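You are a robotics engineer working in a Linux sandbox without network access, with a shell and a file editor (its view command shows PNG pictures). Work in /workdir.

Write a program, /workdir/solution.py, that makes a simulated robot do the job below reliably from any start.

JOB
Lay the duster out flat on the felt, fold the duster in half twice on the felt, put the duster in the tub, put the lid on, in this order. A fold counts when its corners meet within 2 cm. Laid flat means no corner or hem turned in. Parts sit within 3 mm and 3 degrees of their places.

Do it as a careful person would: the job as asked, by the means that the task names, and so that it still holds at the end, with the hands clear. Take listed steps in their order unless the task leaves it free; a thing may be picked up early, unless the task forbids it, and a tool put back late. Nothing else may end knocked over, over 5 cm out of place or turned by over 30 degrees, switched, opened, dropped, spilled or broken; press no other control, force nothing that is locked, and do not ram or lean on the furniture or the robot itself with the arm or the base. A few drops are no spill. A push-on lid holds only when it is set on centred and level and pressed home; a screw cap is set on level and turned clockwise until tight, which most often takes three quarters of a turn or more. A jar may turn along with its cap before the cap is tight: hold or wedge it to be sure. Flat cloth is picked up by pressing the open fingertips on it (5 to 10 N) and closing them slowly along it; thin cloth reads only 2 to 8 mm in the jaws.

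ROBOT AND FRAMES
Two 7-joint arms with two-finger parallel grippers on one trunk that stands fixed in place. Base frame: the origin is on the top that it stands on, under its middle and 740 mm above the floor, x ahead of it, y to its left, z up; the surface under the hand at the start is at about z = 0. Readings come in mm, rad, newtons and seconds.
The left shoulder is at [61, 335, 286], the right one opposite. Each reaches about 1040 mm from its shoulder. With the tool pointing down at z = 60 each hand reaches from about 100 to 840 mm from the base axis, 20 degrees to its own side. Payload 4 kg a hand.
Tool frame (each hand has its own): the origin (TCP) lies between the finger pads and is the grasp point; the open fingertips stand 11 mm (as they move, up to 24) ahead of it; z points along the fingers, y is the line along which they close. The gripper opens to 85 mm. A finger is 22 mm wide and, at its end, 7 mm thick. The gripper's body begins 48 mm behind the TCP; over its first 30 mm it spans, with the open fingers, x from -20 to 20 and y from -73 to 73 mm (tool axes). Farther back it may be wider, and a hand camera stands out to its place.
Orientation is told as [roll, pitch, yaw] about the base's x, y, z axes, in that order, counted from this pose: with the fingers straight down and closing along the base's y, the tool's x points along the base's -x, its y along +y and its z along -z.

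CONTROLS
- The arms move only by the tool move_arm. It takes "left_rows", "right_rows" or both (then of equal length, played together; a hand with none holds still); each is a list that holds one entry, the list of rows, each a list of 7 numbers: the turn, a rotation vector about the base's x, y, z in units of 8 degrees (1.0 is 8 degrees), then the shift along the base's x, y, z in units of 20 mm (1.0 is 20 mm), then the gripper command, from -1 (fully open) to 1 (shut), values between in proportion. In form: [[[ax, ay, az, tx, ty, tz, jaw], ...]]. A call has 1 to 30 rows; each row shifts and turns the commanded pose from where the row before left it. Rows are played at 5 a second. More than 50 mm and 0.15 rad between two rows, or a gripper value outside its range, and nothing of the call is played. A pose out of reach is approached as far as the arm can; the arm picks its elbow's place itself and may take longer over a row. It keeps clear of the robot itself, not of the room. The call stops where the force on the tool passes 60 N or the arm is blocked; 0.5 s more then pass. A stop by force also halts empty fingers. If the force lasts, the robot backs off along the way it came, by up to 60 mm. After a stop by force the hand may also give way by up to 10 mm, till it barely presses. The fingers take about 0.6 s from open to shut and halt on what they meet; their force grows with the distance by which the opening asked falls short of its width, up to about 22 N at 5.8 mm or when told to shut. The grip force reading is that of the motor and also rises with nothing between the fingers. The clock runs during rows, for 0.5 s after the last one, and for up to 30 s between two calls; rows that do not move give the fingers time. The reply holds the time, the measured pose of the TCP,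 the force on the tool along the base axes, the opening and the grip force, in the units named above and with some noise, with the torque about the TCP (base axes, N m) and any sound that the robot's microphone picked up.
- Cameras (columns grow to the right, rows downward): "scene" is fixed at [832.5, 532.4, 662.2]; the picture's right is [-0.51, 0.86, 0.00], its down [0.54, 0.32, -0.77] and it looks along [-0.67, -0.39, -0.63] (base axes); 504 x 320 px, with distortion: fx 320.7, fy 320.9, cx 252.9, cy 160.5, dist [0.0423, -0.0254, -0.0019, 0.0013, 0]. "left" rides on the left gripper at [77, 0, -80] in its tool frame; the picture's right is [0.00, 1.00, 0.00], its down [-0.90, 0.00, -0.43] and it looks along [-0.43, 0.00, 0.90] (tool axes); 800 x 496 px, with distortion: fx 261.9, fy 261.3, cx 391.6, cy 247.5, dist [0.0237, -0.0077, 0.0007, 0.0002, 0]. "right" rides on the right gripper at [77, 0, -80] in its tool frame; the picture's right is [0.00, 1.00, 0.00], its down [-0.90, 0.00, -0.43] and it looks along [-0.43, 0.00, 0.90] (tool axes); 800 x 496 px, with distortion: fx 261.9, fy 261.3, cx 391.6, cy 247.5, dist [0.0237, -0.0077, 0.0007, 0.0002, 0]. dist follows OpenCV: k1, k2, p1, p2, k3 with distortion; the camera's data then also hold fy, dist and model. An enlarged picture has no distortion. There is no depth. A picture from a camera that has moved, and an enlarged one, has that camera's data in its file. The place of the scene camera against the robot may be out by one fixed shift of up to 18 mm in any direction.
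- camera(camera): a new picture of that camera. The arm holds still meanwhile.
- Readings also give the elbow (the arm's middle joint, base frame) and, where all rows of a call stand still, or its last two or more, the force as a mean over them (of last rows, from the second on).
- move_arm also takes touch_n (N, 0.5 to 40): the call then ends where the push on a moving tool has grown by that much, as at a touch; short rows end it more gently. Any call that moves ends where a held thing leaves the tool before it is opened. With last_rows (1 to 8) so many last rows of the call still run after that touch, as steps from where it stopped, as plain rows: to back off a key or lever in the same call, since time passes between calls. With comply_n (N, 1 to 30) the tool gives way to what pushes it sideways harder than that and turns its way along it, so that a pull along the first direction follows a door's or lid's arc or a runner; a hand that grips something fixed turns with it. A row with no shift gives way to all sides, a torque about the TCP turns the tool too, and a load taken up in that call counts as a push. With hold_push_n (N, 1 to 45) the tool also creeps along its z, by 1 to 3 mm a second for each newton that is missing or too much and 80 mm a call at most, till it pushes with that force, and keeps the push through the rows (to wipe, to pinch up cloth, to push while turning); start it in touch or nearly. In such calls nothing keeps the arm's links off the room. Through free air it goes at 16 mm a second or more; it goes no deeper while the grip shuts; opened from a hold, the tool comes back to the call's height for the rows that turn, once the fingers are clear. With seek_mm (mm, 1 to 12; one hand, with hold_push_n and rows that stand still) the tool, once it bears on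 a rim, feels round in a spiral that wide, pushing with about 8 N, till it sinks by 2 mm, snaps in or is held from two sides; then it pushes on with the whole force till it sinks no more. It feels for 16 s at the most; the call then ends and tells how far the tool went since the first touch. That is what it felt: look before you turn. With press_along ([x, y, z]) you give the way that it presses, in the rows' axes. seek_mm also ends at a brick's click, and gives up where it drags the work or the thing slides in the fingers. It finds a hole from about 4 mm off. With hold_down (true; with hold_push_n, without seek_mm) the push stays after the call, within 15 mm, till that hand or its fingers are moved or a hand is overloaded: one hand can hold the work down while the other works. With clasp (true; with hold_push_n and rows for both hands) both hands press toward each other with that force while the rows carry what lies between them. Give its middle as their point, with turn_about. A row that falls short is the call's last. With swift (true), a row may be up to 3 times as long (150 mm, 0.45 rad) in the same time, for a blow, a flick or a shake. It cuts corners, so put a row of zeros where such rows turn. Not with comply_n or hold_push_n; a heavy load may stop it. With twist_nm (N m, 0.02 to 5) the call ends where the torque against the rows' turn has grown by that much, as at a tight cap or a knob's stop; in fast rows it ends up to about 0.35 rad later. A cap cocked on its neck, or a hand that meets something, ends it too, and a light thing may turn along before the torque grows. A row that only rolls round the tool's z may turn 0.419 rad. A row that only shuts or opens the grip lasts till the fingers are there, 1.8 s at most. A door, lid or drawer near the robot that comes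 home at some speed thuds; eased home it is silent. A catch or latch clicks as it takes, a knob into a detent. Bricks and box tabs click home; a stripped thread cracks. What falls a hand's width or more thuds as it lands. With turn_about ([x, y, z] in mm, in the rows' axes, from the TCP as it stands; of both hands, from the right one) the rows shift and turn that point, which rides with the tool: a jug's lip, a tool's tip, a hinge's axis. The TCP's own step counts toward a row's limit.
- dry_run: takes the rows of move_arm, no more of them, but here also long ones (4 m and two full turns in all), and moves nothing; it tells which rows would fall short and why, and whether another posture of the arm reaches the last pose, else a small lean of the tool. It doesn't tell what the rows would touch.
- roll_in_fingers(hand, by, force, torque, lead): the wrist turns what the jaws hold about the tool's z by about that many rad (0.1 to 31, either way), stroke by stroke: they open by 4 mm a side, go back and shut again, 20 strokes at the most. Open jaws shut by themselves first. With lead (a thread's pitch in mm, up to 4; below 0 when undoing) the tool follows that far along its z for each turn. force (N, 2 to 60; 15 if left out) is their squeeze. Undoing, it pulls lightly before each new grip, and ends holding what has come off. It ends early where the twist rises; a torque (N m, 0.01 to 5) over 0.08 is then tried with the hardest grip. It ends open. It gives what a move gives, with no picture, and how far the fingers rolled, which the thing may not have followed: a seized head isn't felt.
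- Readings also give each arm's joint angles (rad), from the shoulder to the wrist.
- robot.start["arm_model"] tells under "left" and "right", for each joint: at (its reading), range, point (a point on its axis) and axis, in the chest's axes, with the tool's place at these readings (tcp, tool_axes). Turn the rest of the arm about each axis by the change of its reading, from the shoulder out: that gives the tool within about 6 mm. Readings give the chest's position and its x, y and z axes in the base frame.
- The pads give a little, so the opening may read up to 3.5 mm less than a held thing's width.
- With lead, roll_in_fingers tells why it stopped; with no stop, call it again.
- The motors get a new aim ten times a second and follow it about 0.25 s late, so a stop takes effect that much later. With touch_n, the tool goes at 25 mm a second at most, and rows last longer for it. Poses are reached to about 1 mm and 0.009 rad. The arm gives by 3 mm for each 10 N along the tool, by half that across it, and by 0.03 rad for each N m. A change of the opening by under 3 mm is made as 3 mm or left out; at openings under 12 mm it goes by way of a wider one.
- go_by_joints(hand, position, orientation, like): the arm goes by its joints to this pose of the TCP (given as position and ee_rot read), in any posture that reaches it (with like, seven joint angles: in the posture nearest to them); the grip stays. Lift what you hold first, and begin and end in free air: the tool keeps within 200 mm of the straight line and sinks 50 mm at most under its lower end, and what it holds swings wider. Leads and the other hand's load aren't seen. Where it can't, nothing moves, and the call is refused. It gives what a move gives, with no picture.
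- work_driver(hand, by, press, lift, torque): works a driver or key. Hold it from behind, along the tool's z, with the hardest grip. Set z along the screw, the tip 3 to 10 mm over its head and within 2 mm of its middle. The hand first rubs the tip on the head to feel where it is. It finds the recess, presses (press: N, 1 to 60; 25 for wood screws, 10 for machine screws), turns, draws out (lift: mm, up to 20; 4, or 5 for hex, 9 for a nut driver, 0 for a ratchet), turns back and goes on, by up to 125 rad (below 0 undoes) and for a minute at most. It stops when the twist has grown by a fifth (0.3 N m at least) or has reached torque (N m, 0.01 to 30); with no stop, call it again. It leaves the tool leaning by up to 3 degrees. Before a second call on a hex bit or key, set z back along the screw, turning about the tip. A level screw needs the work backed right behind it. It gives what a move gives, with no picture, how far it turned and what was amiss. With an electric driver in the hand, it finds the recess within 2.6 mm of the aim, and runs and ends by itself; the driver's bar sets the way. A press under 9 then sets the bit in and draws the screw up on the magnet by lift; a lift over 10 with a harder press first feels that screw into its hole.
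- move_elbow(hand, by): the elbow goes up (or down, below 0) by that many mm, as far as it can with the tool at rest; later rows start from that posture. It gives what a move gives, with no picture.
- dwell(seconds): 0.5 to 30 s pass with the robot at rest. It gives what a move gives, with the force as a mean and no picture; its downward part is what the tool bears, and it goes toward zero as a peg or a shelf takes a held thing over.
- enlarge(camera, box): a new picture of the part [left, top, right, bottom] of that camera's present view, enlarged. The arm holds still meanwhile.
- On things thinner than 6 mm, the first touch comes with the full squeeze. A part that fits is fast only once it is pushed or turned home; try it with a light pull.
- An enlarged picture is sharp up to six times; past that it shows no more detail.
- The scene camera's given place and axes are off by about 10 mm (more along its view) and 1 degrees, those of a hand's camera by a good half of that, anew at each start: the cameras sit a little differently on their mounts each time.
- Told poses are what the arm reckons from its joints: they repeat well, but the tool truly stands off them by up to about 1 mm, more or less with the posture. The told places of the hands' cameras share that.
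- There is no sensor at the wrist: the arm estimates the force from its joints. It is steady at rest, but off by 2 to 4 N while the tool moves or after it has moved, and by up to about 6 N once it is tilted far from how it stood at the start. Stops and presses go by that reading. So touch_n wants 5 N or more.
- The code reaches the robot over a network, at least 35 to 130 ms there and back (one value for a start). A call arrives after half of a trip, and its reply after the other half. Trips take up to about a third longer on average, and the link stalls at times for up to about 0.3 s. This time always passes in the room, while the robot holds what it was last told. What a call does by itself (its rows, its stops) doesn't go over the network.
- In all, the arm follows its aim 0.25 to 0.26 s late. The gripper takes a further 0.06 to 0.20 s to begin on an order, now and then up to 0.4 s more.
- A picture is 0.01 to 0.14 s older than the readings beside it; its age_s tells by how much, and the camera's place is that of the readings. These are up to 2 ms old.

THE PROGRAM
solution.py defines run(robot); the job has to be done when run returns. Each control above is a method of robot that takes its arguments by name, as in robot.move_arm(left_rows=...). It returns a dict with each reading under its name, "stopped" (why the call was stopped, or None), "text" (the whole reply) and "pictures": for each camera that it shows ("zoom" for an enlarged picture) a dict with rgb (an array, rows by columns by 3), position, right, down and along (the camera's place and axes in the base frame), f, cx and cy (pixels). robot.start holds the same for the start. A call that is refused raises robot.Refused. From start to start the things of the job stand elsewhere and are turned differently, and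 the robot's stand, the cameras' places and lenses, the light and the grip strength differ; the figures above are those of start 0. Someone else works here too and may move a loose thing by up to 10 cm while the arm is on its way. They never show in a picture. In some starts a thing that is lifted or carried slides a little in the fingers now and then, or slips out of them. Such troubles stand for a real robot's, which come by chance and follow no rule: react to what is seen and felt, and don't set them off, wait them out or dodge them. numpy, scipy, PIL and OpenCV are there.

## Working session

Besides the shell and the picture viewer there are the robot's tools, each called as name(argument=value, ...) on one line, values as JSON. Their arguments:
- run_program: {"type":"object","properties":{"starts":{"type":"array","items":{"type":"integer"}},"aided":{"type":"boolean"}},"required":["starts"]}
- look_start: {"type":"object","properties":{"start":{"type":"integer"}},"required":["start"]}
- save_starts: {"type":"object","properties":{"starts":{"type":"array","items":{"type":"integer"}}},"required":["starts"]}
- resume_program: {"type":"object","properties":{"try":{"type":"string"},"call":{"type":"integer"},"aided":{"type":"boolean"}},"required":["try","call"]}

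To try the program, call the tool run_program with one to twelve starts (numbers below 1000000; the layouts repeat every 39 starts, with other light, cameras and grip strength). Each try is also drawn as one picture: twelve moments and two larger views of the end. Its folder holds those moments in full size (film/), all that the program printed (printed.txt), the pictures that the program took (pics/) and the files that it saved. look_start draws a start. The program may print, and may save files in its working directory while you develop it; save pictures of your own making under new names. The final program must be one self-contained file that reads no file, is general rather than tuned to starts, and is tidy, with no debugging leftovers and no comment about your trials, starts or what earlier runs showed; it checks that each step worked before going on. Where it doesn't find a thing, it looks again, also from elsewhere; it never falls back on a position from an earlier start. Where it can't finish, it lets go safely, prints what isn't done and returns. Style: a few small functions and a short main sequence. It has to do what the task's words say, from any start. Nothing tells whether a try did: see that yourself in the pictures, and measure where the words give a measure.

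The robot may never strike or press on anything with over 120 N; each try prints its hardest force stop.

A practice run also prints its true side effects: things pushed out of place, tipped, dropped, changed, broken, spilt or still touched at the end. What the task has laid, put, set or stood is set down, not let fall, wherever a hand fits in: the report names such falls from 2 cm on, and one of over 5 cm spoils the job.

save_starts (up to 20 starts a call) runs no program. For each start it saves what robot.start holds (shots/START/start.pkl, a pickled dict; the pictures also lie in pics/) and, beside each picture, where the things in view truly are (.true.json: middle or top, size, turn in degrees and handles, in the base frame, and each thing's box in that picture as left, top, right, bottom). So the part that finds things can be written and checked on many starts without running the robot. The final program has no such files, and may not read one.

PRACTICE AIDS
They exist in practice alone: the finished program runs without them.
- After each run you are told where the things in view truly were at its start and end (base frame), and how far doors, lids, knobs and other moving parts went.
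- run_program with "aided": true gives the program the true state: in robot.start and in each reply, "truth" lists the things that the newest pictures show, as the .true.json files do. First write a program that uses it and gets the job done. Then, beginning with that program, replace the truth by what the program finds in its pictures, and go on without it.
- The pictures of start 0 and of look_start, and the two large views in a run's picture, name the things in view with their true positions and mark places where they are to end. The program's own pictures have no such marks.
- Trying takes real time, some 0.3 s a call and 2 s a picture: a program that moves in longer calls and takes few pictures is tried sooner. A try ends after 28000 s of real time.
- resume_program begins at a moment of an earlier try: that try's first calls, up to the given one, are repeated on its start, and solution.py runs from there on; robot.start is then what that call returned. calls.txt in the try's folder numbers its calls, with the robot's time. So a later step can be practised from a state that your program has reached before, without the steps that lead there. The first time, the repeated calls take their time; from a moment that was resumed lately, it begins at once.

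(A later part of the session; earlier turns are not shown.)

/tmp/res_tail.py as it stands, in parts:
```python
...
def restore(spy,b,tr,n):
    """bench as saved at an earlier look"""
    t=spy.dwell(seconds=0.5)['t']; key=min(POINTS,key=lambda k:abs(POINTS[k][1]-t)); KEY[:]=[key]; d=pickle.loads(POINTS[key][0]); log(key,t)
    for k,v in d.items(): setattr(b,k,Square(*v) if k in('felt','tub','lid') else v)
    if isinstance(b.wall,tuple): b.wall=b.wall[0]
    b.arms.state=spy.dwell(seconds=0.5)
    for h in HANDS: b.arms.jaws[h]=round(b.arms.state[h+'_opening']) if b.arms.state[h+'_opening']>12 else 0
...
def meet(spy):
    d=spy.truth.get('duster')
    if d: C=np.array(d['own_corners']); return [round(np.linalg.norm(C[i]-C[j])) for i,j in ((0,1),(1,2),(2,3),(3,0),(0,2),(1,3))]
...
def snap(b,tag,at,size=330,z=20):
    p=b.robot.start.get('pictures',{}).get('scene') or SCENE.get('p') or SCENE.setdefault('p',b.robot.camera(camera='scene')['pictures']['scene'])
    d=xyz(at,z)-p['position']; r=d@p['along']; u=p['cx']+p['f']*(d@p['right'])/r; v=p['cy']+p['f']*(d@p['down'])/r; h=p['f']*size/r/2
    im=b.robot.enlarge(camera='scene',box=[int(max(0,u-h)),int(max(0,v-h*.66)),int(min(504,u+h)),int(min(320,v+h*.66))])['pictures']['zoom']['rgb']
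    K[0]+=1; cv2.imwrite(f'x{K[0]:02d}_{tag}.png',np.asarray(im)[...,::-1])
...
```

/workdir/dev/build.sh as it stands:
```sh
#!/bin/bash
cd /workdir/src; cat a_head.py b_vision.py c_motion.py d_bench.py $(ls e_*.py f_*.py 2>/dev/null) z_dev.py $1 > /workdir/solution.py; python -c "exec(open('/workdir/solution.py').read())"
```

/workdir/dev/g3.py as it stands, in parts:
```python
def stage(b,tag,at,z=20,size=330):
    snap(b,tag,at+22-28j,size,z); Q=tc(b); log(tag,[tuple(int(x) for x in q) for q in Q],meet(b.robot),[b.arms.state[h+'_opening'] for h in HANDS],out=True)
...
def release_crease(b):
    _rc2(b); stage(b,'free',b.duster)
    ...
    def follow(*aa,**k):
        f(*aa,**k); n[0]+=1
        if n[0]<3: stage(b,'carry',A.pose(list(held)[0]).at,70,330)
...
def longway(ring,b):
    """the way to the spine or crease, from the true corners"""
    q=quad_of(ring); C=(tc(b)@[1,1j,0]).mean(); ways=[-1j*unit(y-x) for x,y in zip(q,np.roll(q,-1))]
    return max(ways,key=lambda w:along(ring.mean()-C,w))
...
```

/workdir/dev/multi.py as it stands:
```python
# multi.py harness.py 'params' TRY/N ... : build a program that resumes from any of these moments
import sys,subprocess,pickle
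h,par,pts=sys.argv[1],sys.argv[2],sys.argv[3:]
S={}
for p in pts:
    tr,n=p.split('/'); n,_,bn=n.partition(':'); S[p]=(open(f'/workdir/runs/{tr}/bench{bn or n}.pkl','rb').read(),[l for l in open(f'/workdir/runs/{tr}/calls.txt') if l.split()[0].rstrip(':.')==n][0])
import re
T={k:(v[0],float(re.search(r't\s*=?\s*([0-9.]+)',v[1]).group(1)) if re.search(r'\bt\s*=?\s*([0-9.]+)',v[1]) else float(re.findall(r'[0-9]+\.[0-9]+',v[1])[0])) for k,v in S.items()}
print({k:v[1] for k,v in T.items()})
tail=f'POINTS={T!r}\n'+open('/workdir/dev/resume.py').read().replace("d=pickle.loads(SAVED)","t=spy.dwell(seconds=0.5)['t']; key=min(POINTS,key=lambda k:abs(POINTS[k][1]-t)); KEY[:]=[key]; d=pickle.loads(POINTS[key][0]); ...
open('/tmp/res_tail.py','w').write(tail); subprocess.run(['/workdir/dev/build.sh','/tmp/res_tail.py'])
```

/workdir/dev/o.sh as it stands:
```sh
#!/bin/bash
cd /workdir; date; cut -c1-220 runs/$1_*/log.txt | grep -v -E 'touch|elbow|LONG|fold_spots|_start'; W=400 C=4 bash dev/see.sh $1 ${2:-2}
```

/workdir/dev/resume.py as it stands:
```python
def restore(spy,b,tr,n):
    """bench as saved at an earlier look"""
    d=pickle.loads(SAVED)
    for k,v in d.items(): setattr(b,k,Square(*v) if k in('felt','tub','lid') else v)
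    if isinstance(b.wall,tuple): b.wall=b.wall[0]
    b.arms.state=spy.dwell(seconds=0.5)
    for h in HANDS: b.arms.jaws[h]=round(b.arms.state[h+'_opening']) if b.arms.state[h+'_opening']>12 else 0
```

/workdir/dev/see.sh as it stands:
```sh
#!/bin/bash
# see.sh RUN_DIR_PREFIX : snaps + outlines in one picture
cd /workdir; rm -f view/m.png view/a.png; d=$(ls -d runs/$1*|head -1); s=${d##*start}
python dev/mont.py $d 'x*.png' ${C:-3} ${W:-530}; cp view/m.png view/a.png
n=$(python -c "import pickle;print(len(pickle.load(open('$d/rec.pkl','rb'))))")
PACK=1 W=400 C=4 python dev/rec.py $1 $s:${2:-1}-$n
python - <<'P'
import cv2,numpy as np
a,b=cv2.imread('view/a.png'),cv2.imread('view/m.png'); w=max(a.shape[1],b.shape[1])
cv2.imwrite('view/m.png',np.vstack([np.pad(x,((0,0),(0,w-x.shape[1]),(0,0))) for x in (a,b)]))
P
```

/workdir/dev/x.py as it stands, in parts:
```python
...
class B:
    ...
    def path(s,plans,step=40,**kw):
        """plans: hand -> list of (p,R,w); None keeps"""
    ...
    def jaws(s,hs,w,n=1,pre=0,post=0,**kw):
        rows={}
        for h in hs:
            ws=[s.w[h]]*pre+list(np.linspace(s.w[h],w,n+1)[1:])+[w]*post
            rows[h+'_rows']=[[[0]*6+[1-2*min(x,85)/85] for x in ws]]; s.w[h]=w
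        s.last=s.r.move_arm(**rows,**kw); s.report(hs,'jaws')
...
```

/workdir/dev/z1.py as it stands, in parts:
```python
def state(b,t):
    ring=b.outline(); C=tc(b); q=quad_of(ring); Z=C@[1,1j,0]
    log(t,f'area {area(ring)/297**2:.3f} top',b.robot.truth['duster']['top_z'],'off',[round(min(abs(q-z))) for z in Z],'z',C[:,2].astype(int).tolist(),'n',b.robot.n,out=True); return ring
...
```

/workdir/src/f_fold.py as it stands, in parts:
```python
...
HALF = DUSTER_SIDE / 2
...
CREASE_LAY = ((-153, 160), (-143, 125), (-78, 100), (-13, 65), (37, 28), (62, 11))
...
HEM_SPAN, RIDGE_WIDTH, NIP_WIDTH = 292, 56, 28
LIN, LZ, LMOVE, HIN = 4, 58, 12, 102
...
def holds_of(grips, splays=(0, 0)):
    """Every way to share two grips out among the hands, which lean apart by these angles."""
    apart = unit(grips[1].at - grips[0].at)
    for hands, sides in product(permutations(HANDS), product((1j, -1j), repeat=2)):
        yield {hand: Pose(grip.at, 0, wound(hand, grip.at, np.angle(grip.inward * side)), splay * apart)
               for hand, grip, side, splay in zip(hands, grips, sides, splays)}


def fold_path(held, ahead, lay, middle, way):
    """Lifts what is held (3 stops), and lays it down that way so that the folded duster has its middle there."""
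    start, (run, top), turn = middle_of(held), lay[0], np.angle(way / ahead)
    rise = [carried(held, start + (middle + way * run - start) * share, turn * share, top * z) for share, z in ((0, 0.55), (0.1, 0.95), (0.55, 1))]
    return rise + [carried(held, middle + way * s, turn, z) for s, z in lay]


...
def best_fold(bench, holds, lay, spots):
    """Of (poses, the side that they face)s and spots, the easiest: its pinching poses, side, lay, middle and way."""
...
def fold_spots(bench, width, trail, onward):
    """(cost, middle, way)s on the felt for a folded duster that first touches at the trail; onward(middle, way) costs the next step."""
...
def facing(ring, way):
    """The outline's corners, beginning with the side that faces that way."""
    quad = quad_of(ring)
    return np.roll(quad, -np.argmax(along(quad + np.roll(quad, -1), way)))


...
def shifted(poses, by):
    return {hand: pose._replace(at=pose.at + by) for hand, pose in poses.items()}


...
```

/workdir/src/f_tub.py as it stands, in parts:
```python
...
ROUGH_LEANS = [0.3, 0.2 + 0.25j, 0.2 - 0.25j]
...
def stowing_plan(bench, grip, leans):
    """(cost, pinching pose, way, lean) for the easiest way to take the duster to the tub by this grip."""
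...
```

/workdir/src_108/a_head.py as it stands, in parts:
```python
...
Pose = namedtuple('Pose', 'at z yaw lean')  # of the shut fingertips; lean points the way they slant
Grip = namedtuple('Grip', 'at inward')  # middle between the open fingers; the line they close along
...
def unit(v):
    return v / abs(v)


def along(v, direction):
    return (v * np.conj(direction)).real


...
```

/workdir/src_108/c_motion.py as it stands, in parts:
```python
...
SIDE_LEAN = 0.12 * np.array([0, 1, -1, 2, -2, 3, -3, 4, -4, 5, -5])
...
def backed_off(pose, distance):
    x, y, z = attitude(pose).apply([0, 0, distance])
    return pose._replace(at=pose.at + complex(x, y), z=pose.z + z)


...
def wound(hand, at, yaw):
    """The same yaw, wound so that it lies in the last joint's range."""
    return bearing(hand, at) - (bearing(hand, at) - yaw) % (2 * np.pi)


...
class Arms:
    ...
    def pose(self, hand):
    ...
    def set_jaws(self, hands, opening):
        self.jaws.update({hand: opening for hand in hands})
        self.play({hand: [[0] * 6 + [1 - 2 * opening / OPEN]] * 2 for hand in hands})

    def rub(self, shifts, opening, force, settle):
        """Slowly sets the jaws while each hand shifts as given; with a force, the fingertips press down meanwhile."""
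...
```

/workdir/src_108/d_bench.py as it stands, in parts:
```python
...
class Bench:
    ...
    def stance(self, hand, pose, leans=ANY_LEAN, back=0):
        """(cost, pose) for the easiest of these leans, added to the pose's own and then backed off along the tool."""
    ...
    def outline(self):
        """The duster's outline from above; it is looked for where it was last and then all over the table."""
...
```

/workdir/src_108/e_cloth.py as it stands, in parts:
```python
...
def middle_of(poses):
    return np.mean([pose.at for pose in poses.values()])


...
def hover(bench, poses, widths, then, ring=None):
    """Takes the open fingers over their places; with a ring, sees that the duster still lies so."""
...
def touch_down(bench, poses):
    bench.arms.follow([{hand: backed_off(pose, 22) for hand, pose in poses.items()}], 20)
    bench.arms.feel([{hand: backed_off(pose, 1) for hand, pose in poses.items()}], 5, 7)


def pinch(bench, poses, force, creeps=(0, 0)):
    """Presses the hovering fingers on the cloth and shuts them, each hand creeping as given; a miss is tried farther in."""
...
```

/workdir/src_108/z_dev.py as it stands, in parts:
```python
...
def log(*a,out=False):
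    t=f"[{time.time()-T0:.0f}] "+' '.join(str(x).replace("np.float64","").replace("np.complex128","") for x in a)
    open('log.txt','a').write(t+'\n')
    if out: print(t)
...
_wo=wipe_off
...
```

View /workdir/view/m.png

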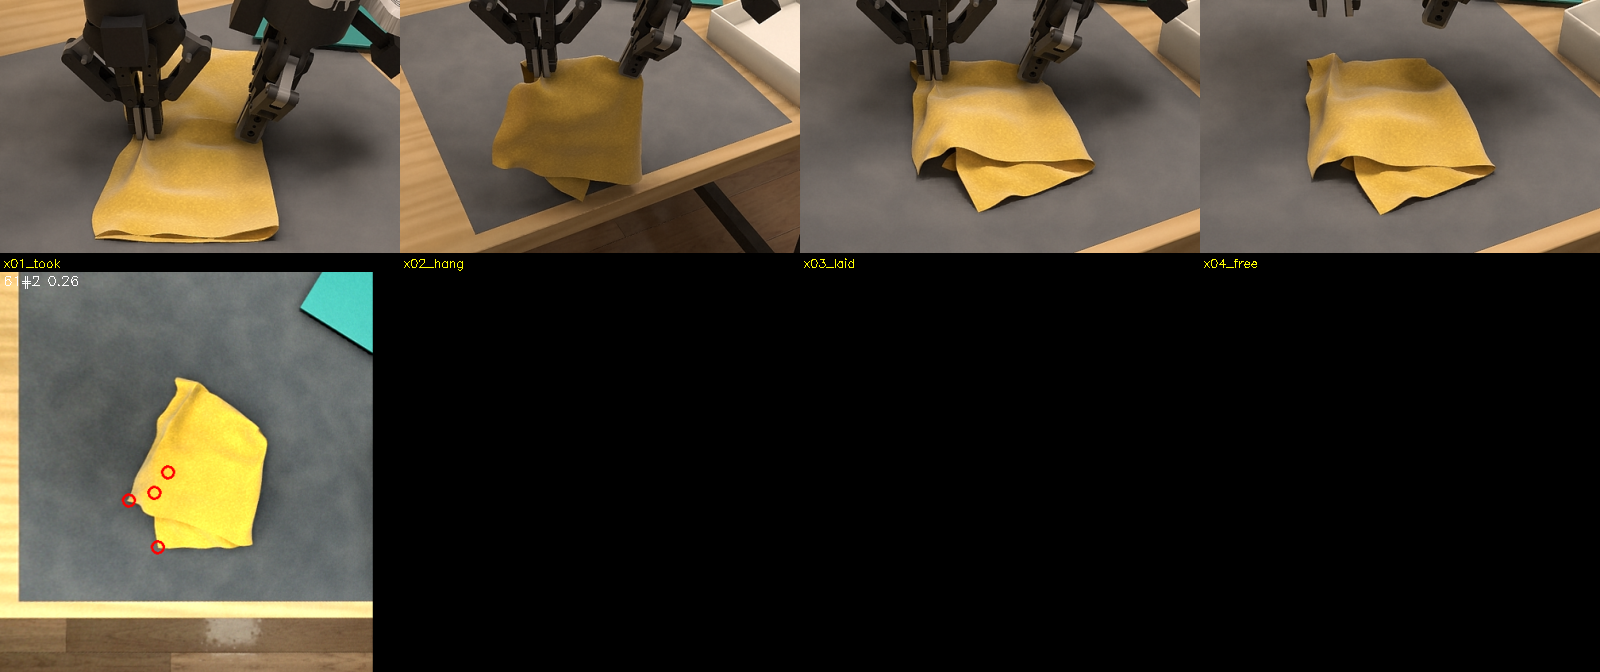

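```bash
cd /workdir; python dev/multi.py g5.py 'FROM,TO=1,2; LIN=8; TOUT=7; TL=0.16; TW=44' 109_start61/154:25
```

```text
{'109_start61/154:25': 290.9}
```

resume_program(try="109_start61", call=154, aided=true)

```text
start 61: the program ran to its end; ended at 328 s after 24 calls; force stops 0; side effects: none; picture: runs/112_start61/film.png
truly, at the start (base frame, mm): duster middle [190.0, 95.0, 16.0], its own corners [[292.0, 111.0, 1.0], [260.0, 24.0, 6.0], [116.0, 127.0, 1.0], [179.0, 187.0, 1.0]], 27% lying open; felt top [474.0, 276.0, 0.0], turned 45.0 degrees; duster tub top [773.0, 429.0, 4.0], turned 51.0 degrees; tub middle [773.0, 429.0, 25.0], turned 51.0 degrees; tub lid middle [538.0, 570.0, 17.0], turned -167.0 degrees
truly, at the end (base frame, mm): duster middle [532.0, 247.0, 12.0], its own corners [[532.0, 180.0, 1.0], [593.0, 164.0, 1.0], [472.0, 158.0, 1.0], [437.0, 202.0, 1.0]], 29% lying open; felt top [474.0, 276.0, 0.0], turned 45.0 degrees; duster tub top [773.0, 429.0, 4.0], turned 51.0 degrees; tub middle [773.0, 429.0, 25.0], turned 51.0 degrees; tub lid middle [538.0, 570.0, 17.0], turned -167.0 degrees
[4]   folded? 297 1 n5 len 152 wid 303 way 14 [295, 5, 291, 10, 292, 293] [(-151, -67), (-148, -65), (143, -68), (144, -78)]
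[27] took [(356, 419, 1), (434, 148, 1), (434, 149, 2), (366, 418, 4)] [282, 1, 277, 10, 281, 278] [2.8, 2.0]
[38] hang [(540, 171, 1), (596, 97, 1), (471, 50, 70), (470, 108, 53)] [93, 150, 60, 108, 155, 137] [2.0, 2.0]
[46] laid [(532, 180, 1), (592, 164, 1), (471, 159, 2), (437, 202, 1)] [62, 121, 55, 98, 65, 160] [2.0, 2.0]
[51] free [(532, 180, 1), (593, 164, 1), (472, 158, 1), (437, 202, 1)] [63, 121, 56, 98, 64, 161] [18.0, 18.0]
[56]   folded? 148 0 n24 len 163 wid 198 way 105 [63, 121, 56, 98, 64, 161] [(-49, -94), (6, -62), (69, -68), (92, -17)]
[56] end t 327.9 calls 24 [(0.49), (0.28)]
```

```bash
bash /workdir/dev/o.sh 112
```

```text
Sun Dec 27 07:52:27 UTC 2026
[4] #1 n5 t295 area 0.494 open 0.51 [(91, 6), (92, 1), (90, 3), (88, 2)]
[4]   folded? 297 1 n5 len 152 wid 303 way 14 [295, 5, 291, 10, 292, 293] [(-151, -67), (-148, -65), (143, -68), (144, -78)]
[7] width 1.5202165722379195 147.98799239656688
[7]   best_fold r(400,271,0 y-76 l9) l(501,307,0 y-166 l17) -> r(445,280,11 y-75 l9) l(546,318,11 y-165 l17) 0s
[25]   pinched n 12 [('l', 2.8, (6.3), 11.2), ('r', 2.0, (0.8), 6.9)]
[27] took [(356, 419, 1), (434, 148, 1), (434, 149, 2), (366, 418, 4)] [282, 1, 277, 10, 281, 278] [2.8, 2.0]
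[38] hang [(540, 171, 1), (596, 97, 1), (471, 50, 70), (470, 108, 53)] [93, 150, 60, 108, 155, 137] [2.0, 2.0]
[46] laid [(532, 180, 1), (592, 164, 1), (471, 159, 2), (437, 202, 1)] [62, 121, 55, 98, 65, 160] [2.0, 2.0]
[51] free [(532, 180, 1), (593, 164, 1), (472, 158, 1), (437, 202, 1)] [63, 121, 56, 98, 64, 161] [18.0, 18.0]
[56] #2 n24 t328 area 0.282 open 0.29 6
[56]   folded? 148 0 n24 len 163 wid 198 way 105 [63, 121, 56, 98, 64, 161] [(-49, -94), (6, -62), (69, -68), (92, -17)]
[56] end t 327.9 calls 24 [(0.49), (0.28)]
```

View /workdir/view/m.png

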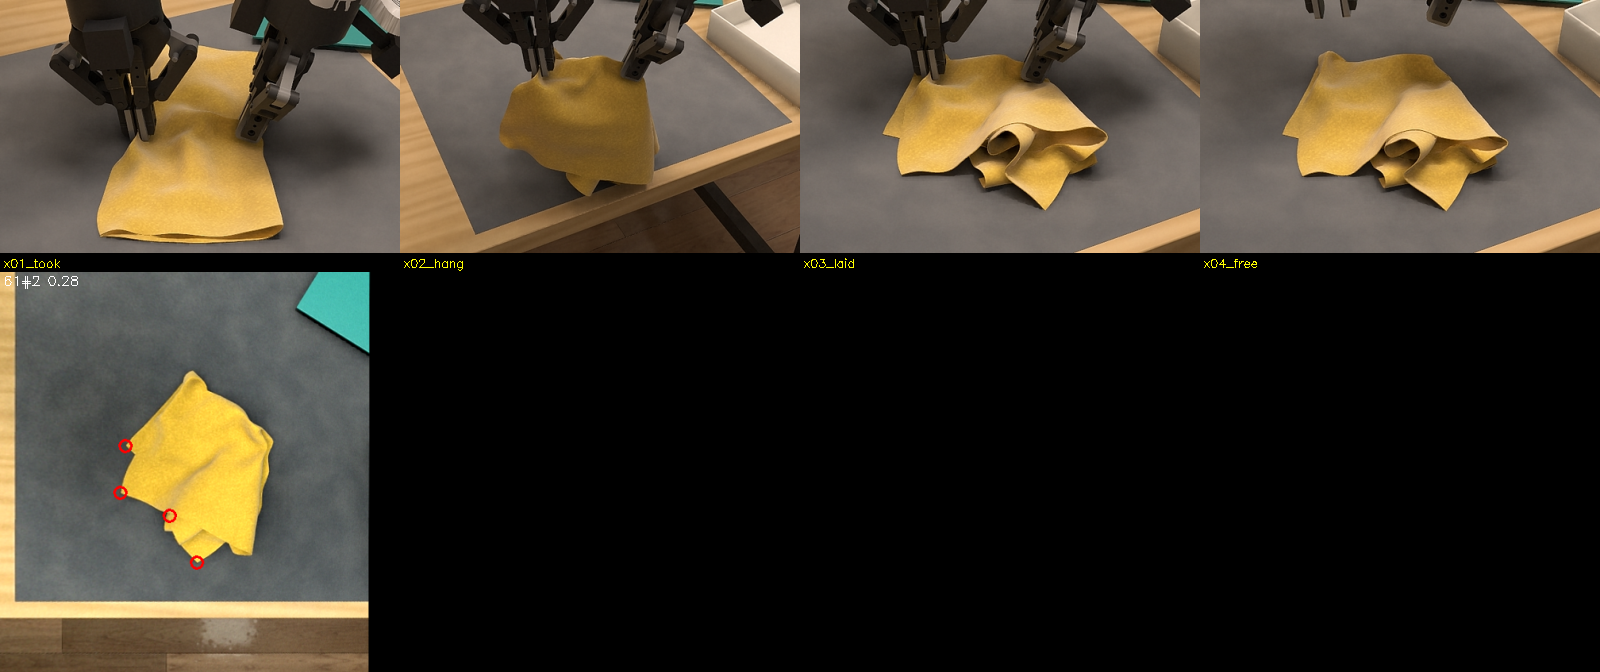

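```bash
cd /workdir; python dev/multi.py g5.py 'FROM,TO=1,2; LIN=6; TOUT=-1; TL=0.0; TW=46' 109_start61/154:25
```

```text
{'109_start61/154:25': 290.9}
```

resume_program(try="109_start61", call=154, aided=true)

```text
start 61: the program ran to its end; ended at 328 s after 24 calls; force stops 0; side effects: none; picture: runs/113_start61/film.png
truly, at the start (base frame, mm): duster middle [190.0, 95.0, 16.0], its own corners [[292.0, 111.0, 1.0], [260.0, 24.0, 6.0], [116.0, 127.0, 1.0], [179.0, 187.0, 1.0]], 27% lying open; felt top [474.0, 276.0, 0.0], turned 45.0 degrees; duster tub top [773.0, 429.0, 4.0], turned 51.0 degrees; tub middle [773.0, 429.0, 25.0], turned 51.0 degrees; tub lid middle [538.0, 570.0, 17.0], turned -167.0 degrees
truly, at the end (base frame, mm): duster middle [416.0, 248.0, 6.0], its own corners [[331.0, 192.0, 1.0], [378.0, 153.0, 1.0], [376.0, 159.0, 1.0], [334.0, 213.0, 1.0]], 29% lying open; felt top [474.0, 276.0, 0.0], turned 45.0 degrees; duster tub top [773.0, 429.0, 4.0], turned 51.0 degrees; tub middle [773.0, 429.0, 25.0], turned 51.0 degrees; tub lid middle [538.0, 570.0, 17.0], turned -167.0 degrees
[6]   folded? 297 1 n5 len 152 wid 303 way 14 [295, 5, 291, 10, 292, 293] [(-151, -67), (-148, -65), (143, -68), (144, -78)]
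[43] took [(353, 417, 1), (426, 150, 1), (423, 158, 2), (362, 416, 3)] [277, 9, 265, 9, 268, 274] [2.8, 3.6]
[65] hang [(367, 119, 51), (394, 55, 84), (395, 36, 91), (387, 130, 61)] [77, 20, 99, 25, 96, 79] [2.8, 3.2]
[92] laid [(331, 194, 1), (377, 159, 1), (375, 167, 1), (334, 213, 1)] [58, 8, 62, 19, 52, 69] [2.8, 3.2]
[102] free [(331, 192, 1), (378, 153, 1), (376, 159, 1), (334, 213, 1)] [61, 6, 68, 21, 56, 74] [18.0, 18.4]
[109]   folded? 148 0 n24 len 165 wid 184 way 105 [61, 6, 68, 21, 56, 74] [(61, -76), (61, -69), (88, -6), (96, -26)]
[109] end t 327.9 calls 24 [(0.49), (0.27)]
```

```bash
bash /workdir/dev/o.sh 113
```

```text
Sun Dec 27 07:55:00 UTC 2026
[6] #1 n5 t295 area 0.494 open 0.51 [(90, 6), (92, 1), (91, 2), (88, 2)]
[6]   folded? 297 1 n5 len 152 wid 303 way 14 [295, 5, 291, 10, 292, 293] [(-151, -67), (-148, -65), (143, -68), (144, -78)]
[8] width 1.5187845864402563 147.90402286132863
[8]   best_fold r(402,271,0 y-76 l0) l(503,307,0 y-166 l17) -> r(370,280,11 y-75 l0) l(471,318,11 y-165 l17) 0s
[40]   pinched n 12 [('l', 2.8, (4.0), 10.0), ('r', 3.6, (1.2), 7.5)]
[43] took [(353, 417, 1), (426, 150, 1), (423, 158, 2), (362, 416, 3)] [277, 9, 265, 9, 268, 274] [2.8, 3.6]
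[65] hang [(367, 119, 51), (394, 55, 84), (395, 36, 91), (387, 130, 61)] [77, 20, 99, 25, 96, 79] [2.8, 3.2]
[92] laid [(331, 194, 1), (377, 159, 1), (375, 167, 1), (334, 213, 1)] [58, 8, 62, 19, 52, 69] [2.8, 3.2]
[102] free [(331, 192, 1), (378, 153, 1), (376, 159, 1), (334, 213, 1)] [61, 6, 68, 21, 56, 74] [18.0, 18.4]
[109] #2 n24 t328 area 0.273 open 0.29 [(98, 3), (92, 1), (100, -1), (114, -6), (100, 0)]
[109]   folded? 148 0 n24 len 165 wid 184 way 105 [61, 6, 68, 21, 56, 74] [(61, -76), (61, -69), (88, -6), (96, -26)]
[109] end t 327.9 calls 24 [(0.49), (0.27)]
```

View /workdir/view/m.png

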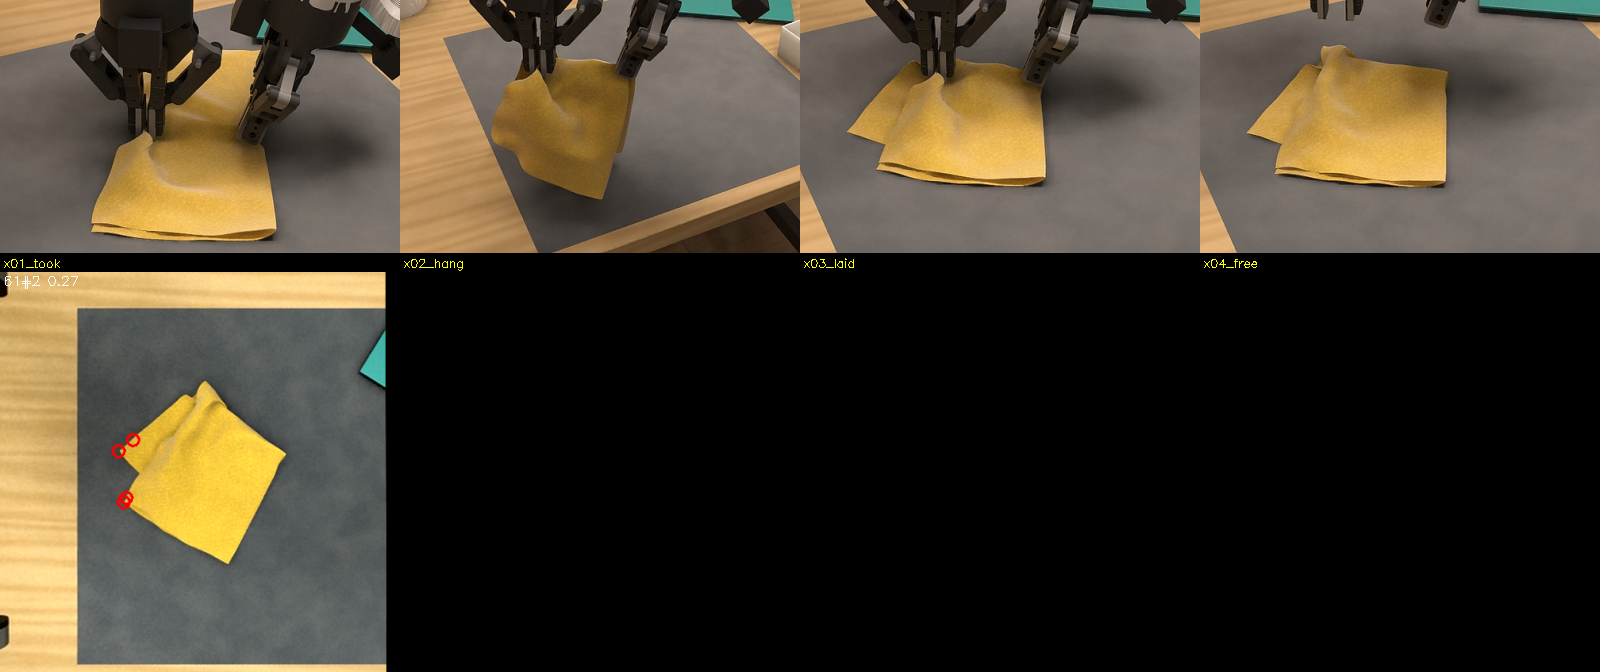

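```bash
cd /workdir; ls -lt --time-style=+%H:%M dev/*.py | awk '{print $6,$7,$5}' | head -60 | tr '\n' ';'; echo; grep -n -E 'pinch\(|rub\(' dev/e1[0-9]*.py dev/e20*.py dev/x*.py dev/y*.py dev/z1.py dev/t[1-5]*.py | cut -c1-200 | head -70
```

```text
07:49 dev/g5.py 3129;07:44 dev/g4.py 3328;07:41 dev/g3.py 1460;07:30 dev/g2.py 668;07:29 dev/cs.py 699;07:17 dev/g1.py 3457;06:56 dev/s1.py 1814;06:53 dev/hc.py 1062;06:35 dev/fv.py 1479;06:35 dev/fa.py 1231;05:50 dev/fe.py 763;05:18 dev/mock.py 4126;05:00 dev/enh.py 524;04:55 dev/held.py 2079;04:16 dev/hq.py 1315;04:14 dev/both.py 449;03:54 dev/z1.py 2137;03:54 dev/multi.py 1064;02:45 dev/plan.py 1317;01:56 dev/y5.py 1467;01:53 dev/y4.py 1945;01:42 dev/y3.py 1344;01:37 dev/tk.py 841;01:35 dev/y2.py 991;01:17 dev/crn2.py 1531;00:47 dev/y1.py 255;00:39 dev/common.py 1568;00:37 dev/x7.py 1933;00:32 dev/x6.py 591;00:27 dev/x4.py 4769;00:27 dev/t4_.py 2915;00:25 dev/x5.py 4293;00:25 dev/t5_.py 2439;00:03 dev/x3.py 3796;00:03 dev/t3_.py 1942;00:03 dev/k.py 1854;23:58 dev/x2.py 3197;23:56 dev/x1.py 2333;23:49 dev/e20f.py 4599;23:49 dev/e20.py 2491;23:45 dev/e19.py 3471;23:39 dev/e16f.py 6874;23:39 dev/e16.py 4754;23:32 dev/e18.py 1491;23:27 dev/e17f.py 4771;23:27 dev/e17.py 2651;23:13 dev/h11.py 2108;22:52 dev/e11.py 2534;22:35 dev/e15.py 1398;22:19 dev/e14.py 2608;22:15 dev/e12.py 3736;22:11 dev/e13.py 1325;21:34 dev/e10.py 849;21:31 dev/e8.py 2624;21:28 dev/lib.py 949;21:23 dev/e9.py 1303;21:16 dev/e7.py 1343;21:09 dev/e6.py 1892;21:06 dev/e5.py 1095;21:01 dev/e4.py 1094;
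dev/e10.py:9:        A.rub({h:0},14,F,6); st(f'w{W}F{F}_14')
dev/e10.py:10:        A.rub({h:0},0,F,1); st('shut')
dev/e10.py:12:        A.follow([{h:p._replace(z=8)}],10); A.feel([{h:backed_off(p,1)}],5,8); A.rub({h:0},W+6,5,3); A.follow([{h:p._replace(z=40)}],20); st('undone')
dev/e11.py:22:        A.rub({h:0 for h in P},0,PR['F'],6); st('pinched',ahead)
dev/e12.py:35:        pinch(b,P,W,{h:-ahead*(W/2-2) for h in P},path); st('pinched',ahead)
dev/e13.py:15:        try: pinch(b,{h:p},W,{h:inw*creep*(W/2-2)},[])
dev/e14.py:24:    pinch(b,P,W,{h:way*(W/2-2) for h in P},[E]); st('pinched')
dev/e14.py:33:        A.rub({h:way*(wide-12)/2 for h in P},wide,F,3); A.follow([raised(A.poses(),45)],15); st(f'wiped{k}',(mid+O,300,10))
dev/e16.py:38:    A.rub({h:g*(W/2-2) for h,(g,W) in gs.items()},0,PR['F'],6); st('pinched')
dev/e16.py:64:    A.rub({h:g*(W/2-2)},0,F,4); o=A.state[h+'_opening']; A.play(A.rows([raised(A.poses([h]),5)],12,0.14)); A.set_jaws([h],W+10); A.play(A.rows([raised(A.poses([h]),50)],12,0.14)); return
dev/e16f.py:22:        A.rub({h:0 for h in P},0,PR['F'],6); st('pinched',ahead)
dev/e16f.py:70:    A.rub({h:g*(W/2-2) for h,(g,W) in gs.items()},0,PR['F'],6); st('pinched')
dev/e16f.py:96:    A.rub({h:g*(W/2-2)},0,F,4); o=A.state[h+'_opening']; A.play(A.rows([raised(A.poses([h]),5)],12,0.14)); A.set_jaws([h],W+10); A.play(A.rows([raised(A.poses([h]),50)],12,0.14)); retur
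dev/e17f.py:22:        A.rub({h:0 for h in P},0,PR['F'],6); st('pinched',ahead)
dev/e18.py:18:        A.rub(cr,0,F,4); o.append(st()); H=A.poses()
dev/e19.py:33:    pinch(b,P,W,PR['F'],{h:-ahead*(W/2-2) for h in P},path); st('pinched',ahead)
dev/e20.py:23:    A.feel([{h:backed_off(p,1) for h,p in G.items()}],5,8); A.rub({hem:s*(W/2-2),spine:0},0,PR['F'],6); st('pinched',ahead)
dev/e20f.py:22:        A.rub({h:0 for h in P},0,PR['F'],6); st('pinched',ahead)
dev/e20f.py:55:    A.feel([{h:backed_off(p,1) for h,p in G.items()}],5,8); A.rub({hem:s*(W/2-2),spine:0},0,PR['F'],6); st('pinched',ahead)
dev/x.py:77:    def pinch(s,grips,w=36,force=7,n=5,z0=0):
dev/x.py:106:def unpinch(b,hs,w,force=5,n=2):
dev/x1.py:31:    land(b,{SP:P[SP]}); A.rub({SP:0},0,7,6); S.st('pinched',at=S.hem)
dev/x2.py:32:    land(b,{SP:P[SP]}); A.rub({SP:0},0,PR['F'],6)
dev/x3.py:35:    land(b,{SP:P[SP]}); A.rub({SP:0},0,PR['F'],6)
dev/x4.py:55:    pinch(b,P,W,PR['F'],{h:-ahead*(W/2-2)*PR['creep']},()); st('pinched',ahead,(ring.mean(),220,10))
dev/x5.py:43:        land(b,{a:P[a]}); A.rub({a:0},0,PR['F'],6); P[a]=P[a]._replace(at=A.pose(a).at); st('pinched')
dev/x5.py:49:        pinch(b,P,PR['w'],PR['F'],{h:0},()); st('pinched',(c,260,10)); p=P[h]._replace(at=A.pose(h).at)
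dev/y2.py:11:            hover(b,P,[0],()); A.follow([{h:backed_off(p,20)}],20); A.feel([P],5,6); A.rub({h:u*by},0,F,4)
dev/y2.py:13:            hover(b,P,[by],()); pinch(b,P,F); A.follow([raised(A.poses([h]),25)],10); A.set_jaws([h],30)
dev/y3.py:9:    cost,P=pinch_stances(b,grips)[0]; log(fmts(P),cost); hover(b,P,[46,46],()); pinch(b,P,7); H=A.poses(); mid=middle_of(H)
dev/y4.py:12:        if op=='press': down(0); A.rub({h:u*by},0,F,4)
dev/y4.py:13:        if op=='hump': down(by); A.rub({h:0},ang*0+PR.get('to',10),F,4); A.follow([raised(A.poses([h]),15)],10); close(b,k,'held',h); A.set_jaws([h],25)
dev/y4.py:14:        if op=='doze': down(by); A.rub({h:u*(by-PR.get('to',10))/2},PR.get('to',10),F,4); close(b,k,'held',h); A.rub({h:-u*(by-PR.get('to',10))/2},by,F,2)
dev/y4.py:15:        if op=='iron': down(0); A.rub({h:-u*by/2},by,F,4); A.state=spy.dwell(seconds=PR['t'].pop(0)); log(A.state[h+'_contact_force'],A.pose(h).z,out=True)
dev/y4.py:17:            down(0); A.rub({h:0},0,3,0); z=A.pose(h).z; p=A.pose(h); A.follow([{h:p._replace(z=z+PR['gap'])}]); A.follow([{h:p._replace(z=z+PR['gap'],at=p.at-u*by)}],5); log('z',z,A.pose(
dev/y4.py:18:            A.rub({h:0},0,F,0); A.state=spy.dwell(seconds=PR['t'].pop(0))
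dev/y4.py:19:        if op=='spread': down(0); A.rub({h:-u*by/2},by,F,4)
dev/y5.py:12:        s=p._replace(at=c+u*a); A.follow([{h:backed_off(s,30)},{h:backed_off(s,14)}],25); A.feel([{h:s}],5,5); A.rub({h:-u*(a-e)},0,F,2)
dev/z1.py:11:    hover(b,poses,[46]*2,path,ring); pinch(b,poses,7); try_hold(b,hands,46)
dev/z1.py:19:    A.rub({hand:-u*w/2},w,5,4); own(b,hand,'swept',(290,190,490,340)); A.follow([raised(A.poses([hand]),70)],25); own(b,hand,'after',(290,190,490,340))
dev/t3_.py:10:    land(b,{SP:P[SP]}); A.rub({SP:0},0,PR['F'],6)
dev/t4_.py:30:    pinch(b,P,W,PR['F'],{h:-ahead*(W/2-2)*PR['creep']},()); st('pinched',ahead,(ring.mean(),220,10))
dev/t5_.py:18:        land(b,{a:P[a]}); A.rub({a:0},0,PR['F'],6); P[a]=P[a]._replace(at=A.pose(a).at); st('pinched')
dev/t5_.py:24:        pinch(b,P,PR['w'],PR['F'],{h:0},()); st('pinched',(c,260,10)); p=P[h]._replace(at=A.pose(h).at)
```

```bash
cd /workdir; cat dev/g3.py > dev/g6.py; cat >> dev/g6.py <<'P'
SW=46; SL=0.3; HL=0.25; SF=9; STEPS=[(0,50,12,50)]; SSH=2; BACK=6; LPITCH=0
def crease_holds(fold, across):
    grips = [Grip(fold - HIN * across, 1j * across), Grip(fold - LIN * across, 1j * across)]
    return list(product(holds_of(grips, (HL, -SL)), (1j * across, -1j * across)))
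def fold_again(bench, ring, to_crease):
    A=bench.arms
    quad = facing(ring, -to_crease)
    across, hems = 1j * unit(quad[1] - quad[0]), quad[:2].mean()
    spots = fold_spots(bench, HALF + 30, -140, lambda middle, way: stowing_plan(bench, Grip(middle + 52 * way, -way), ROUGH_LEANS)[0])
    mid=ring[abs(along(ring-hems,1j*across))<24]; d=along(mid-hems,across); hi=d[d>60].mean()
    poses, *lay = best_fold(bench, crease_holds(hems+across*hi, across), CREASE_LAY, spots)
    poses=shifted(poses,-SSH*lay[0]); B,S=poses
    hover(bench,poses,(RIDGE_WIDTH,SW),fold_path(poses,*lay),ring)
    pinch(bench,{S:poses[S]},SF); s=poses[S]._replace(at=A.pose(S).at); z0=A.pose(S).z
    stage(bench,'pinched',bench.duster)
    for k,(near,lz,bz,bw) in enumerate(STEPS):
        b=backed_off(poses[B],bz); b=b._replace(at=b.at+near*across)
        if k: A.set_jaws([B],bw)
        else: A.jaws[B]=bw
        A.follow([{S:s._replace(z=lz,at=s.at-4*across,lean=s.lean-LPITCH*across)},{B:b}] if k==0 else [{S:s._replace(z=lz,at=s.at-4*across),B:b}],15)
        stage(bench,'tent',bench.duster)
        A.set_jaws([B],13)
        held={B:b,S:s._replace(z=b.z+BACK)}
        A.follow([held],15)
        A.set_jaws([B],0)
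        stage(bench,'took',bench.duster)
    path, bench.duster = fold_path(held, *lay), lay[-2]
    A.follow(path[:4], 25)
    stage(bench,'hang',middle_of(path[3]),100,400)
    A.follow(path[4:], 20)
    release_crease(bench)
    return lay[-1]
P
python dev/multi.py g6.py 'FROM,TO=1,2; LIN=7; HIN=100' 109_start61/154:25
```

```text
{'109_start61/154:25': 290.9}
```

resume_program(try="109_start61", call=154, aided=true)

```text
start 61: the program ran to its end; ended at 343 s after 29 calls; force stops 0; side effects: none; picture: runs/114_start61/film.png
truly, at the start (base frame, mm): duster middle [190.0, 95.0, 16.0], its own corners [[292.0, 111.0, 1.0], [260.0, 24.0, 6.0], [116.0, 127.0, 1.0], [179.0, 187.0, 1.0]], 27% lying open; felt top [474.0, 276.0, 0.0], turned 45.0 degrees; duster tub top [773.0, 429.0, 4.0], turned 51.0 degrees; tub middle [773.0, 429.0, 25.0], turned 51.0 degrees; tub lid middle [538.0, 570.0, 17.0], turned -167.0 degrees
truly, at the end (base frame, mm): duster middle [556.0, 293.0, 9.0], its own corners [[476.0, 375.0, 1.0], [588.0, 342.0, 1.0], [461.0, 285.0, 2.0], [464.0, 290.0, 2.0]], 30% lying open; felt top [474.0, 276.0, 0.0], turned 45.0 degrees; duster tub top [773.0, 429.0, 4.0], turned 51.0 degrees; tub middle [773.0, 429.0, 25.0], turned 51.0 degrees; tub lid middle [538.0, 570.0, 17.0], turned -167.0 degrees
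[4]   folded? 297 1 n5 len 152 wid 303 way 14 [295, 5, 291, 10, 292, 293] [(-151, -67), (-148, -65), (143, -68), (144, -78)]
[32] pinched [(358, 425, 2), (444, 143, 1), (446, 146, 5), (367, 424, 5)] [295, 5, 289, 10, 293, 291] [2.0, 56.4]
[37] tent [(359, 425, 2), (445, 144, 1), (447, 148, 5), (368, 421, 5)] [294, 6, 284, 10, 291, 288] [2.0, 50.4]
[51] took [(359, 425, 2), (443, 145, 4), (434, 160, 5), (368, 411, 2)] [292, 18, 260, 17, 275, 276] [2.0, 1.6]
[60] hang [(406, 405, 3), (534, 371, 1), (413, 338, 24), (401, 359, 26)] [132, 128, 24, 52, 71, 136] [2.0, 1.6]
[76] free [(476, 375, 1), (588, 342, 1), (461, 285, 2), (464, 290, 2)] [117, 139, 6, 86, 91, 134] [18.0, 17.6]
[80]   folded? 148 0 n29 len 206 wid 171 way -45 [117, 139, 6, 86, 91, 134] [(-63, -60), (-57, -61), (11, -113), (67, -10)]
[80] end t 342.5 calls 29 [(0.49), (0.3)]
```

```bash
bash /workdir/dev/o.sh 114
```

```text
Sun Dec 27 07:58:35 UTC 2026
[4] #1 n5 t295 area 0.494 open 0.51 [(90, 6), (92, 1), (91, 2), (88, 2)]
[4]   folded? 297 1 n5 len 152 wid 303 way 14 [295, 5, 291, 10, 292, 293] [(-151, -67), (-148, -65), (143, -68), (144, -78)]
[7]   best_fold r(429,290,0 y-166 l21) l(502,309,0 y-166 l17) -> r(565,206,11 y-135 l21) l(619,259,11 y-135 l17) 0s
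[30]   pinched n 12 [('l', 2.0, (4.0), 9.6)]
[32] pinched [(358, 425, 2), (444, 143, 1), (446, 146, 5), (367, 424, 5)] [295, 5, 289, 10, 293, 291] [2.0, 56.4]
[37] tent [(359, 425, 2), (445, 144, 1), (447, 148, 5), (368, 421, 5)] [294, 6, 284, 10, 291, 288] [2.0, 50.4]
[51] took [(359, 425, 2), (443, 145, 4), (434, 160, 5), (368, 411, 2)] [292, 18, 260, 17, 275, 276] [2.0, 1.6]
[60] hang [(406, 405, 3), (534, 371, 1), (413, 338, 24), (401, 359, 26)] [132, 128, 24, 52, 71, 136] [2.0, 1.6]
[76] free [(476, 375, 1), (588, 342, 1), (461, 285, 2), (464, 290, 2)] [117, 139, 6, 86, 91, 134] [18.0, 17.6]
[80] #2 n29 t342 area 0.296 open 0.3 [(81, 3), (118, 3), (102, 1), (87, 3), (120, 0)]
[80]   folded? 148 0 n29 len 206 wid 171 way -45 [117, 139, 6, 86, 91, 134] [(-63, -60), (-57, -61), (11, -113), (67, -10)]
[80] end t 342.5 calls 29 [(0.49), (0.3)]
```

View /workdir/view/m.png

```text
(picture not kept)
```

```bash
cd /workdir; cat dev/g3.py > dev/g7.py; cat >> dev/g7.py <<'P'
PROBES=[(3,0.12,8,0,46),(3,0.12,16,0,46),(3,0.0,16,1,46),(0,0.0,8,0,46),(12,0.0,25,0,46)]
def test(spy,b):
    restore(spy,b,0,0); A=b.arms
    for inn,pitch,F,creep,W in PROBES:
        ring=b.outline(); way=longway(ring,b); quad=facing(ring,-way)
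        across, hems = 1j * unit(quad[1] - quad[0]), quad[:2].mean()
        mid=ring[abs(along(ring-hems,1j*across))<26]; d=along(mid-hems,across); lo=d[d<60].mean()
        at=hems+across*(lo+inn+11*min(1,pitch/0.1)); h='right'
        P={h:min((b.stance(h,Pose(at,0,wound(h,at,np.angle(across*s)),pitch*across),SIDE_LEAN[:1]) for s in (1,-1)),key=cost_of)[1]}
        m0=meet(spy); hover(b,P,[W],()); touch_down(b,P); c=1j*across*creep*(W/2-2); A.rub({h:c},0,F,6); b.creeps={h:c/np.exp(1j*P[h].yaw)}
        snap(b,'p',at,200,10); m1=meet(spy); o=A.state[h+'_opening']
        p=A.pose(h); A.follow([{h:p._replace(z=30)}],15); snap(b,'up',at,200,10); m2=meet(spy); o2=A.state[h+'_opening']
        A.follow([{h:p._replace(z=4)}],15); _wo(b,W+6)
        log((inn,pitch,F,creep,W),'before',m0[:4],'pinched',m1[:4],o,'up',m2[:4],o2,out=True)
P
python dev/multi.py g7.py '' 109_start61/154:25
```

```text
{'109_start61/154:25': 290.9}
```

resume_program(try="109_start61", call=154, aided=true)

```text
start 61: the program ran to its end; ended at 419 s after 69 calls; force stops 0; side effects: duster is still touched; picture: runs/115_start61/film.png
truly, at the start (base frame, mm): duster middle [190.0, 95.0, 16.0], its own corners [[292.0, 111.0, 1.0], [260.0, 24.0, 6.0], [116.0, 127.0, 1.0], [179.0, 187.0, 1.0]], 27% lying open; felt top [474.0, 276.0, 0.0], turned 45.0 degrees; duster tub top [773.0, 429.0, 4.0], turned 51.0 degrees; tub middle [773.0, 429.0, 25.0], turned 51.0 degrees; tub lid middle [538.0, 570.0, 17.0], turned -167.0 degrees
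truly, at the end (base frame, mm): duster middle [449.0, 289.0, 4.0], its own corners [[329.0, 383.0, 1.0], [425.0, 143.0, 1.0], [427.0, 144.0, 4.0], [336.0, 372.0, 3.0]], 48% lying open; felt top [474.0, 276.0, 0.0], turned 45.0 degrees; duster tub top [773.0, 429.0, 4.0], turned 51.0 degrees; tub middle [773.0, 429.0, 25.0], turned 51.0 degrees; tub lid middle [538.0, 570.0, 17.0], turned -167.0 degrees
[75] (3, 0.12, 8, 0, 46) before [295, 5, 291, 10] pinched [276, 4, 255, 18] 2.0 up [277, 5, 251, 22] 2.0
[134] (3, 0.12, 16, 0, 46) before [293, 6, 280, 16] pinched [257, 6, 245, 14] 10.4 up [258, 5, 246, 15] 10.4
[184] (3, 0.0, 16, 1, 46) before [288, 4, 278, 11] pinched [239, 3, 233, 9] 2.8 up [243, 4, 233, 10] 2.8
[255] (0, 0.0, 8, 0, 46) before [290, 6, 279, 12] pinched [255, 5, 243, 13] 8.0 up [255, 4, 242, 13] 8.0
[297] EXC Hitch('the right hand did not get there: None') [('test', 1776), ('follow', 421)]
[297] end t 419.1 calls 69 [(0.49), (0.49), (0.49), (0.49), (0.49)]
```

```bash
bash /workdir/dev/o.sh 115
```

```text
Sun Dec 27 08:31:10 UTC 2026
[5] #1 n5 t295 area 0.494 open 0.51 [(90, 6), (92, 1), (91, 2), (88, 2)]
[75] (3, 0.12, 8, 0, 46) before [295, 5, 291, 10] pinched [276, 4, 255, 18] 2.0 up [277, 5, 251, 22] 2.0
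[80] #2 n20 t325 area 0.492 open 0.51 [(88, 2), (92, 2), (85, 3), (85, 6)]
[134] (3, 0.12, 16, 0, 46) before [293, 6, 280, 16] pinched [257, 6, 245, 14] 10.4 up [258, 5, 246, 15] 10.4
[140] #3 n34 t350 area 0.488 open 0.5 [(89, 2), (89, 4), (86, 2), (85, 6)]
[184] (3, 0.0, 16, 1, 46) before [288, 4, 278, 11] pinched [239, 3, 233, 9] 2.8 up [243, 4, 233, 10] 2.8
[189] #4 n48 t374 area 0.490 open 0.51 [(87, 4), (89, 3), (91, 2), (85, 3)]
[255] (0, 0.0, 8, 0, 46) before [290, 6, 279, 12] pinched [255, 5, 243, 13] 8.0 up [255, 4, 242, 13] 8.0
[260] #5 n62 t405 area 0.490 open 0.5 [(87, 6), (89, 3), (91, 2), (85, 3)]
[297] hitch: the right hand did not get there: None ['<module>', 'run', 'test', 'follow'] 69 t: 419.1 | left_position: [330.0, 604.1, 254.2] | left_ee_rot: [0.0, 0.0, -2.358] | left_contact_force: [0.0, -0.4, -2.0] | lef
[297] EXC Hitch('the right hand did not get there: None') [('test', 1776), ('follow', 421)]
[297] end t 419.1 calls 69 [(0.49), (0.49), (0.49), (0.49), (0.49)]
```

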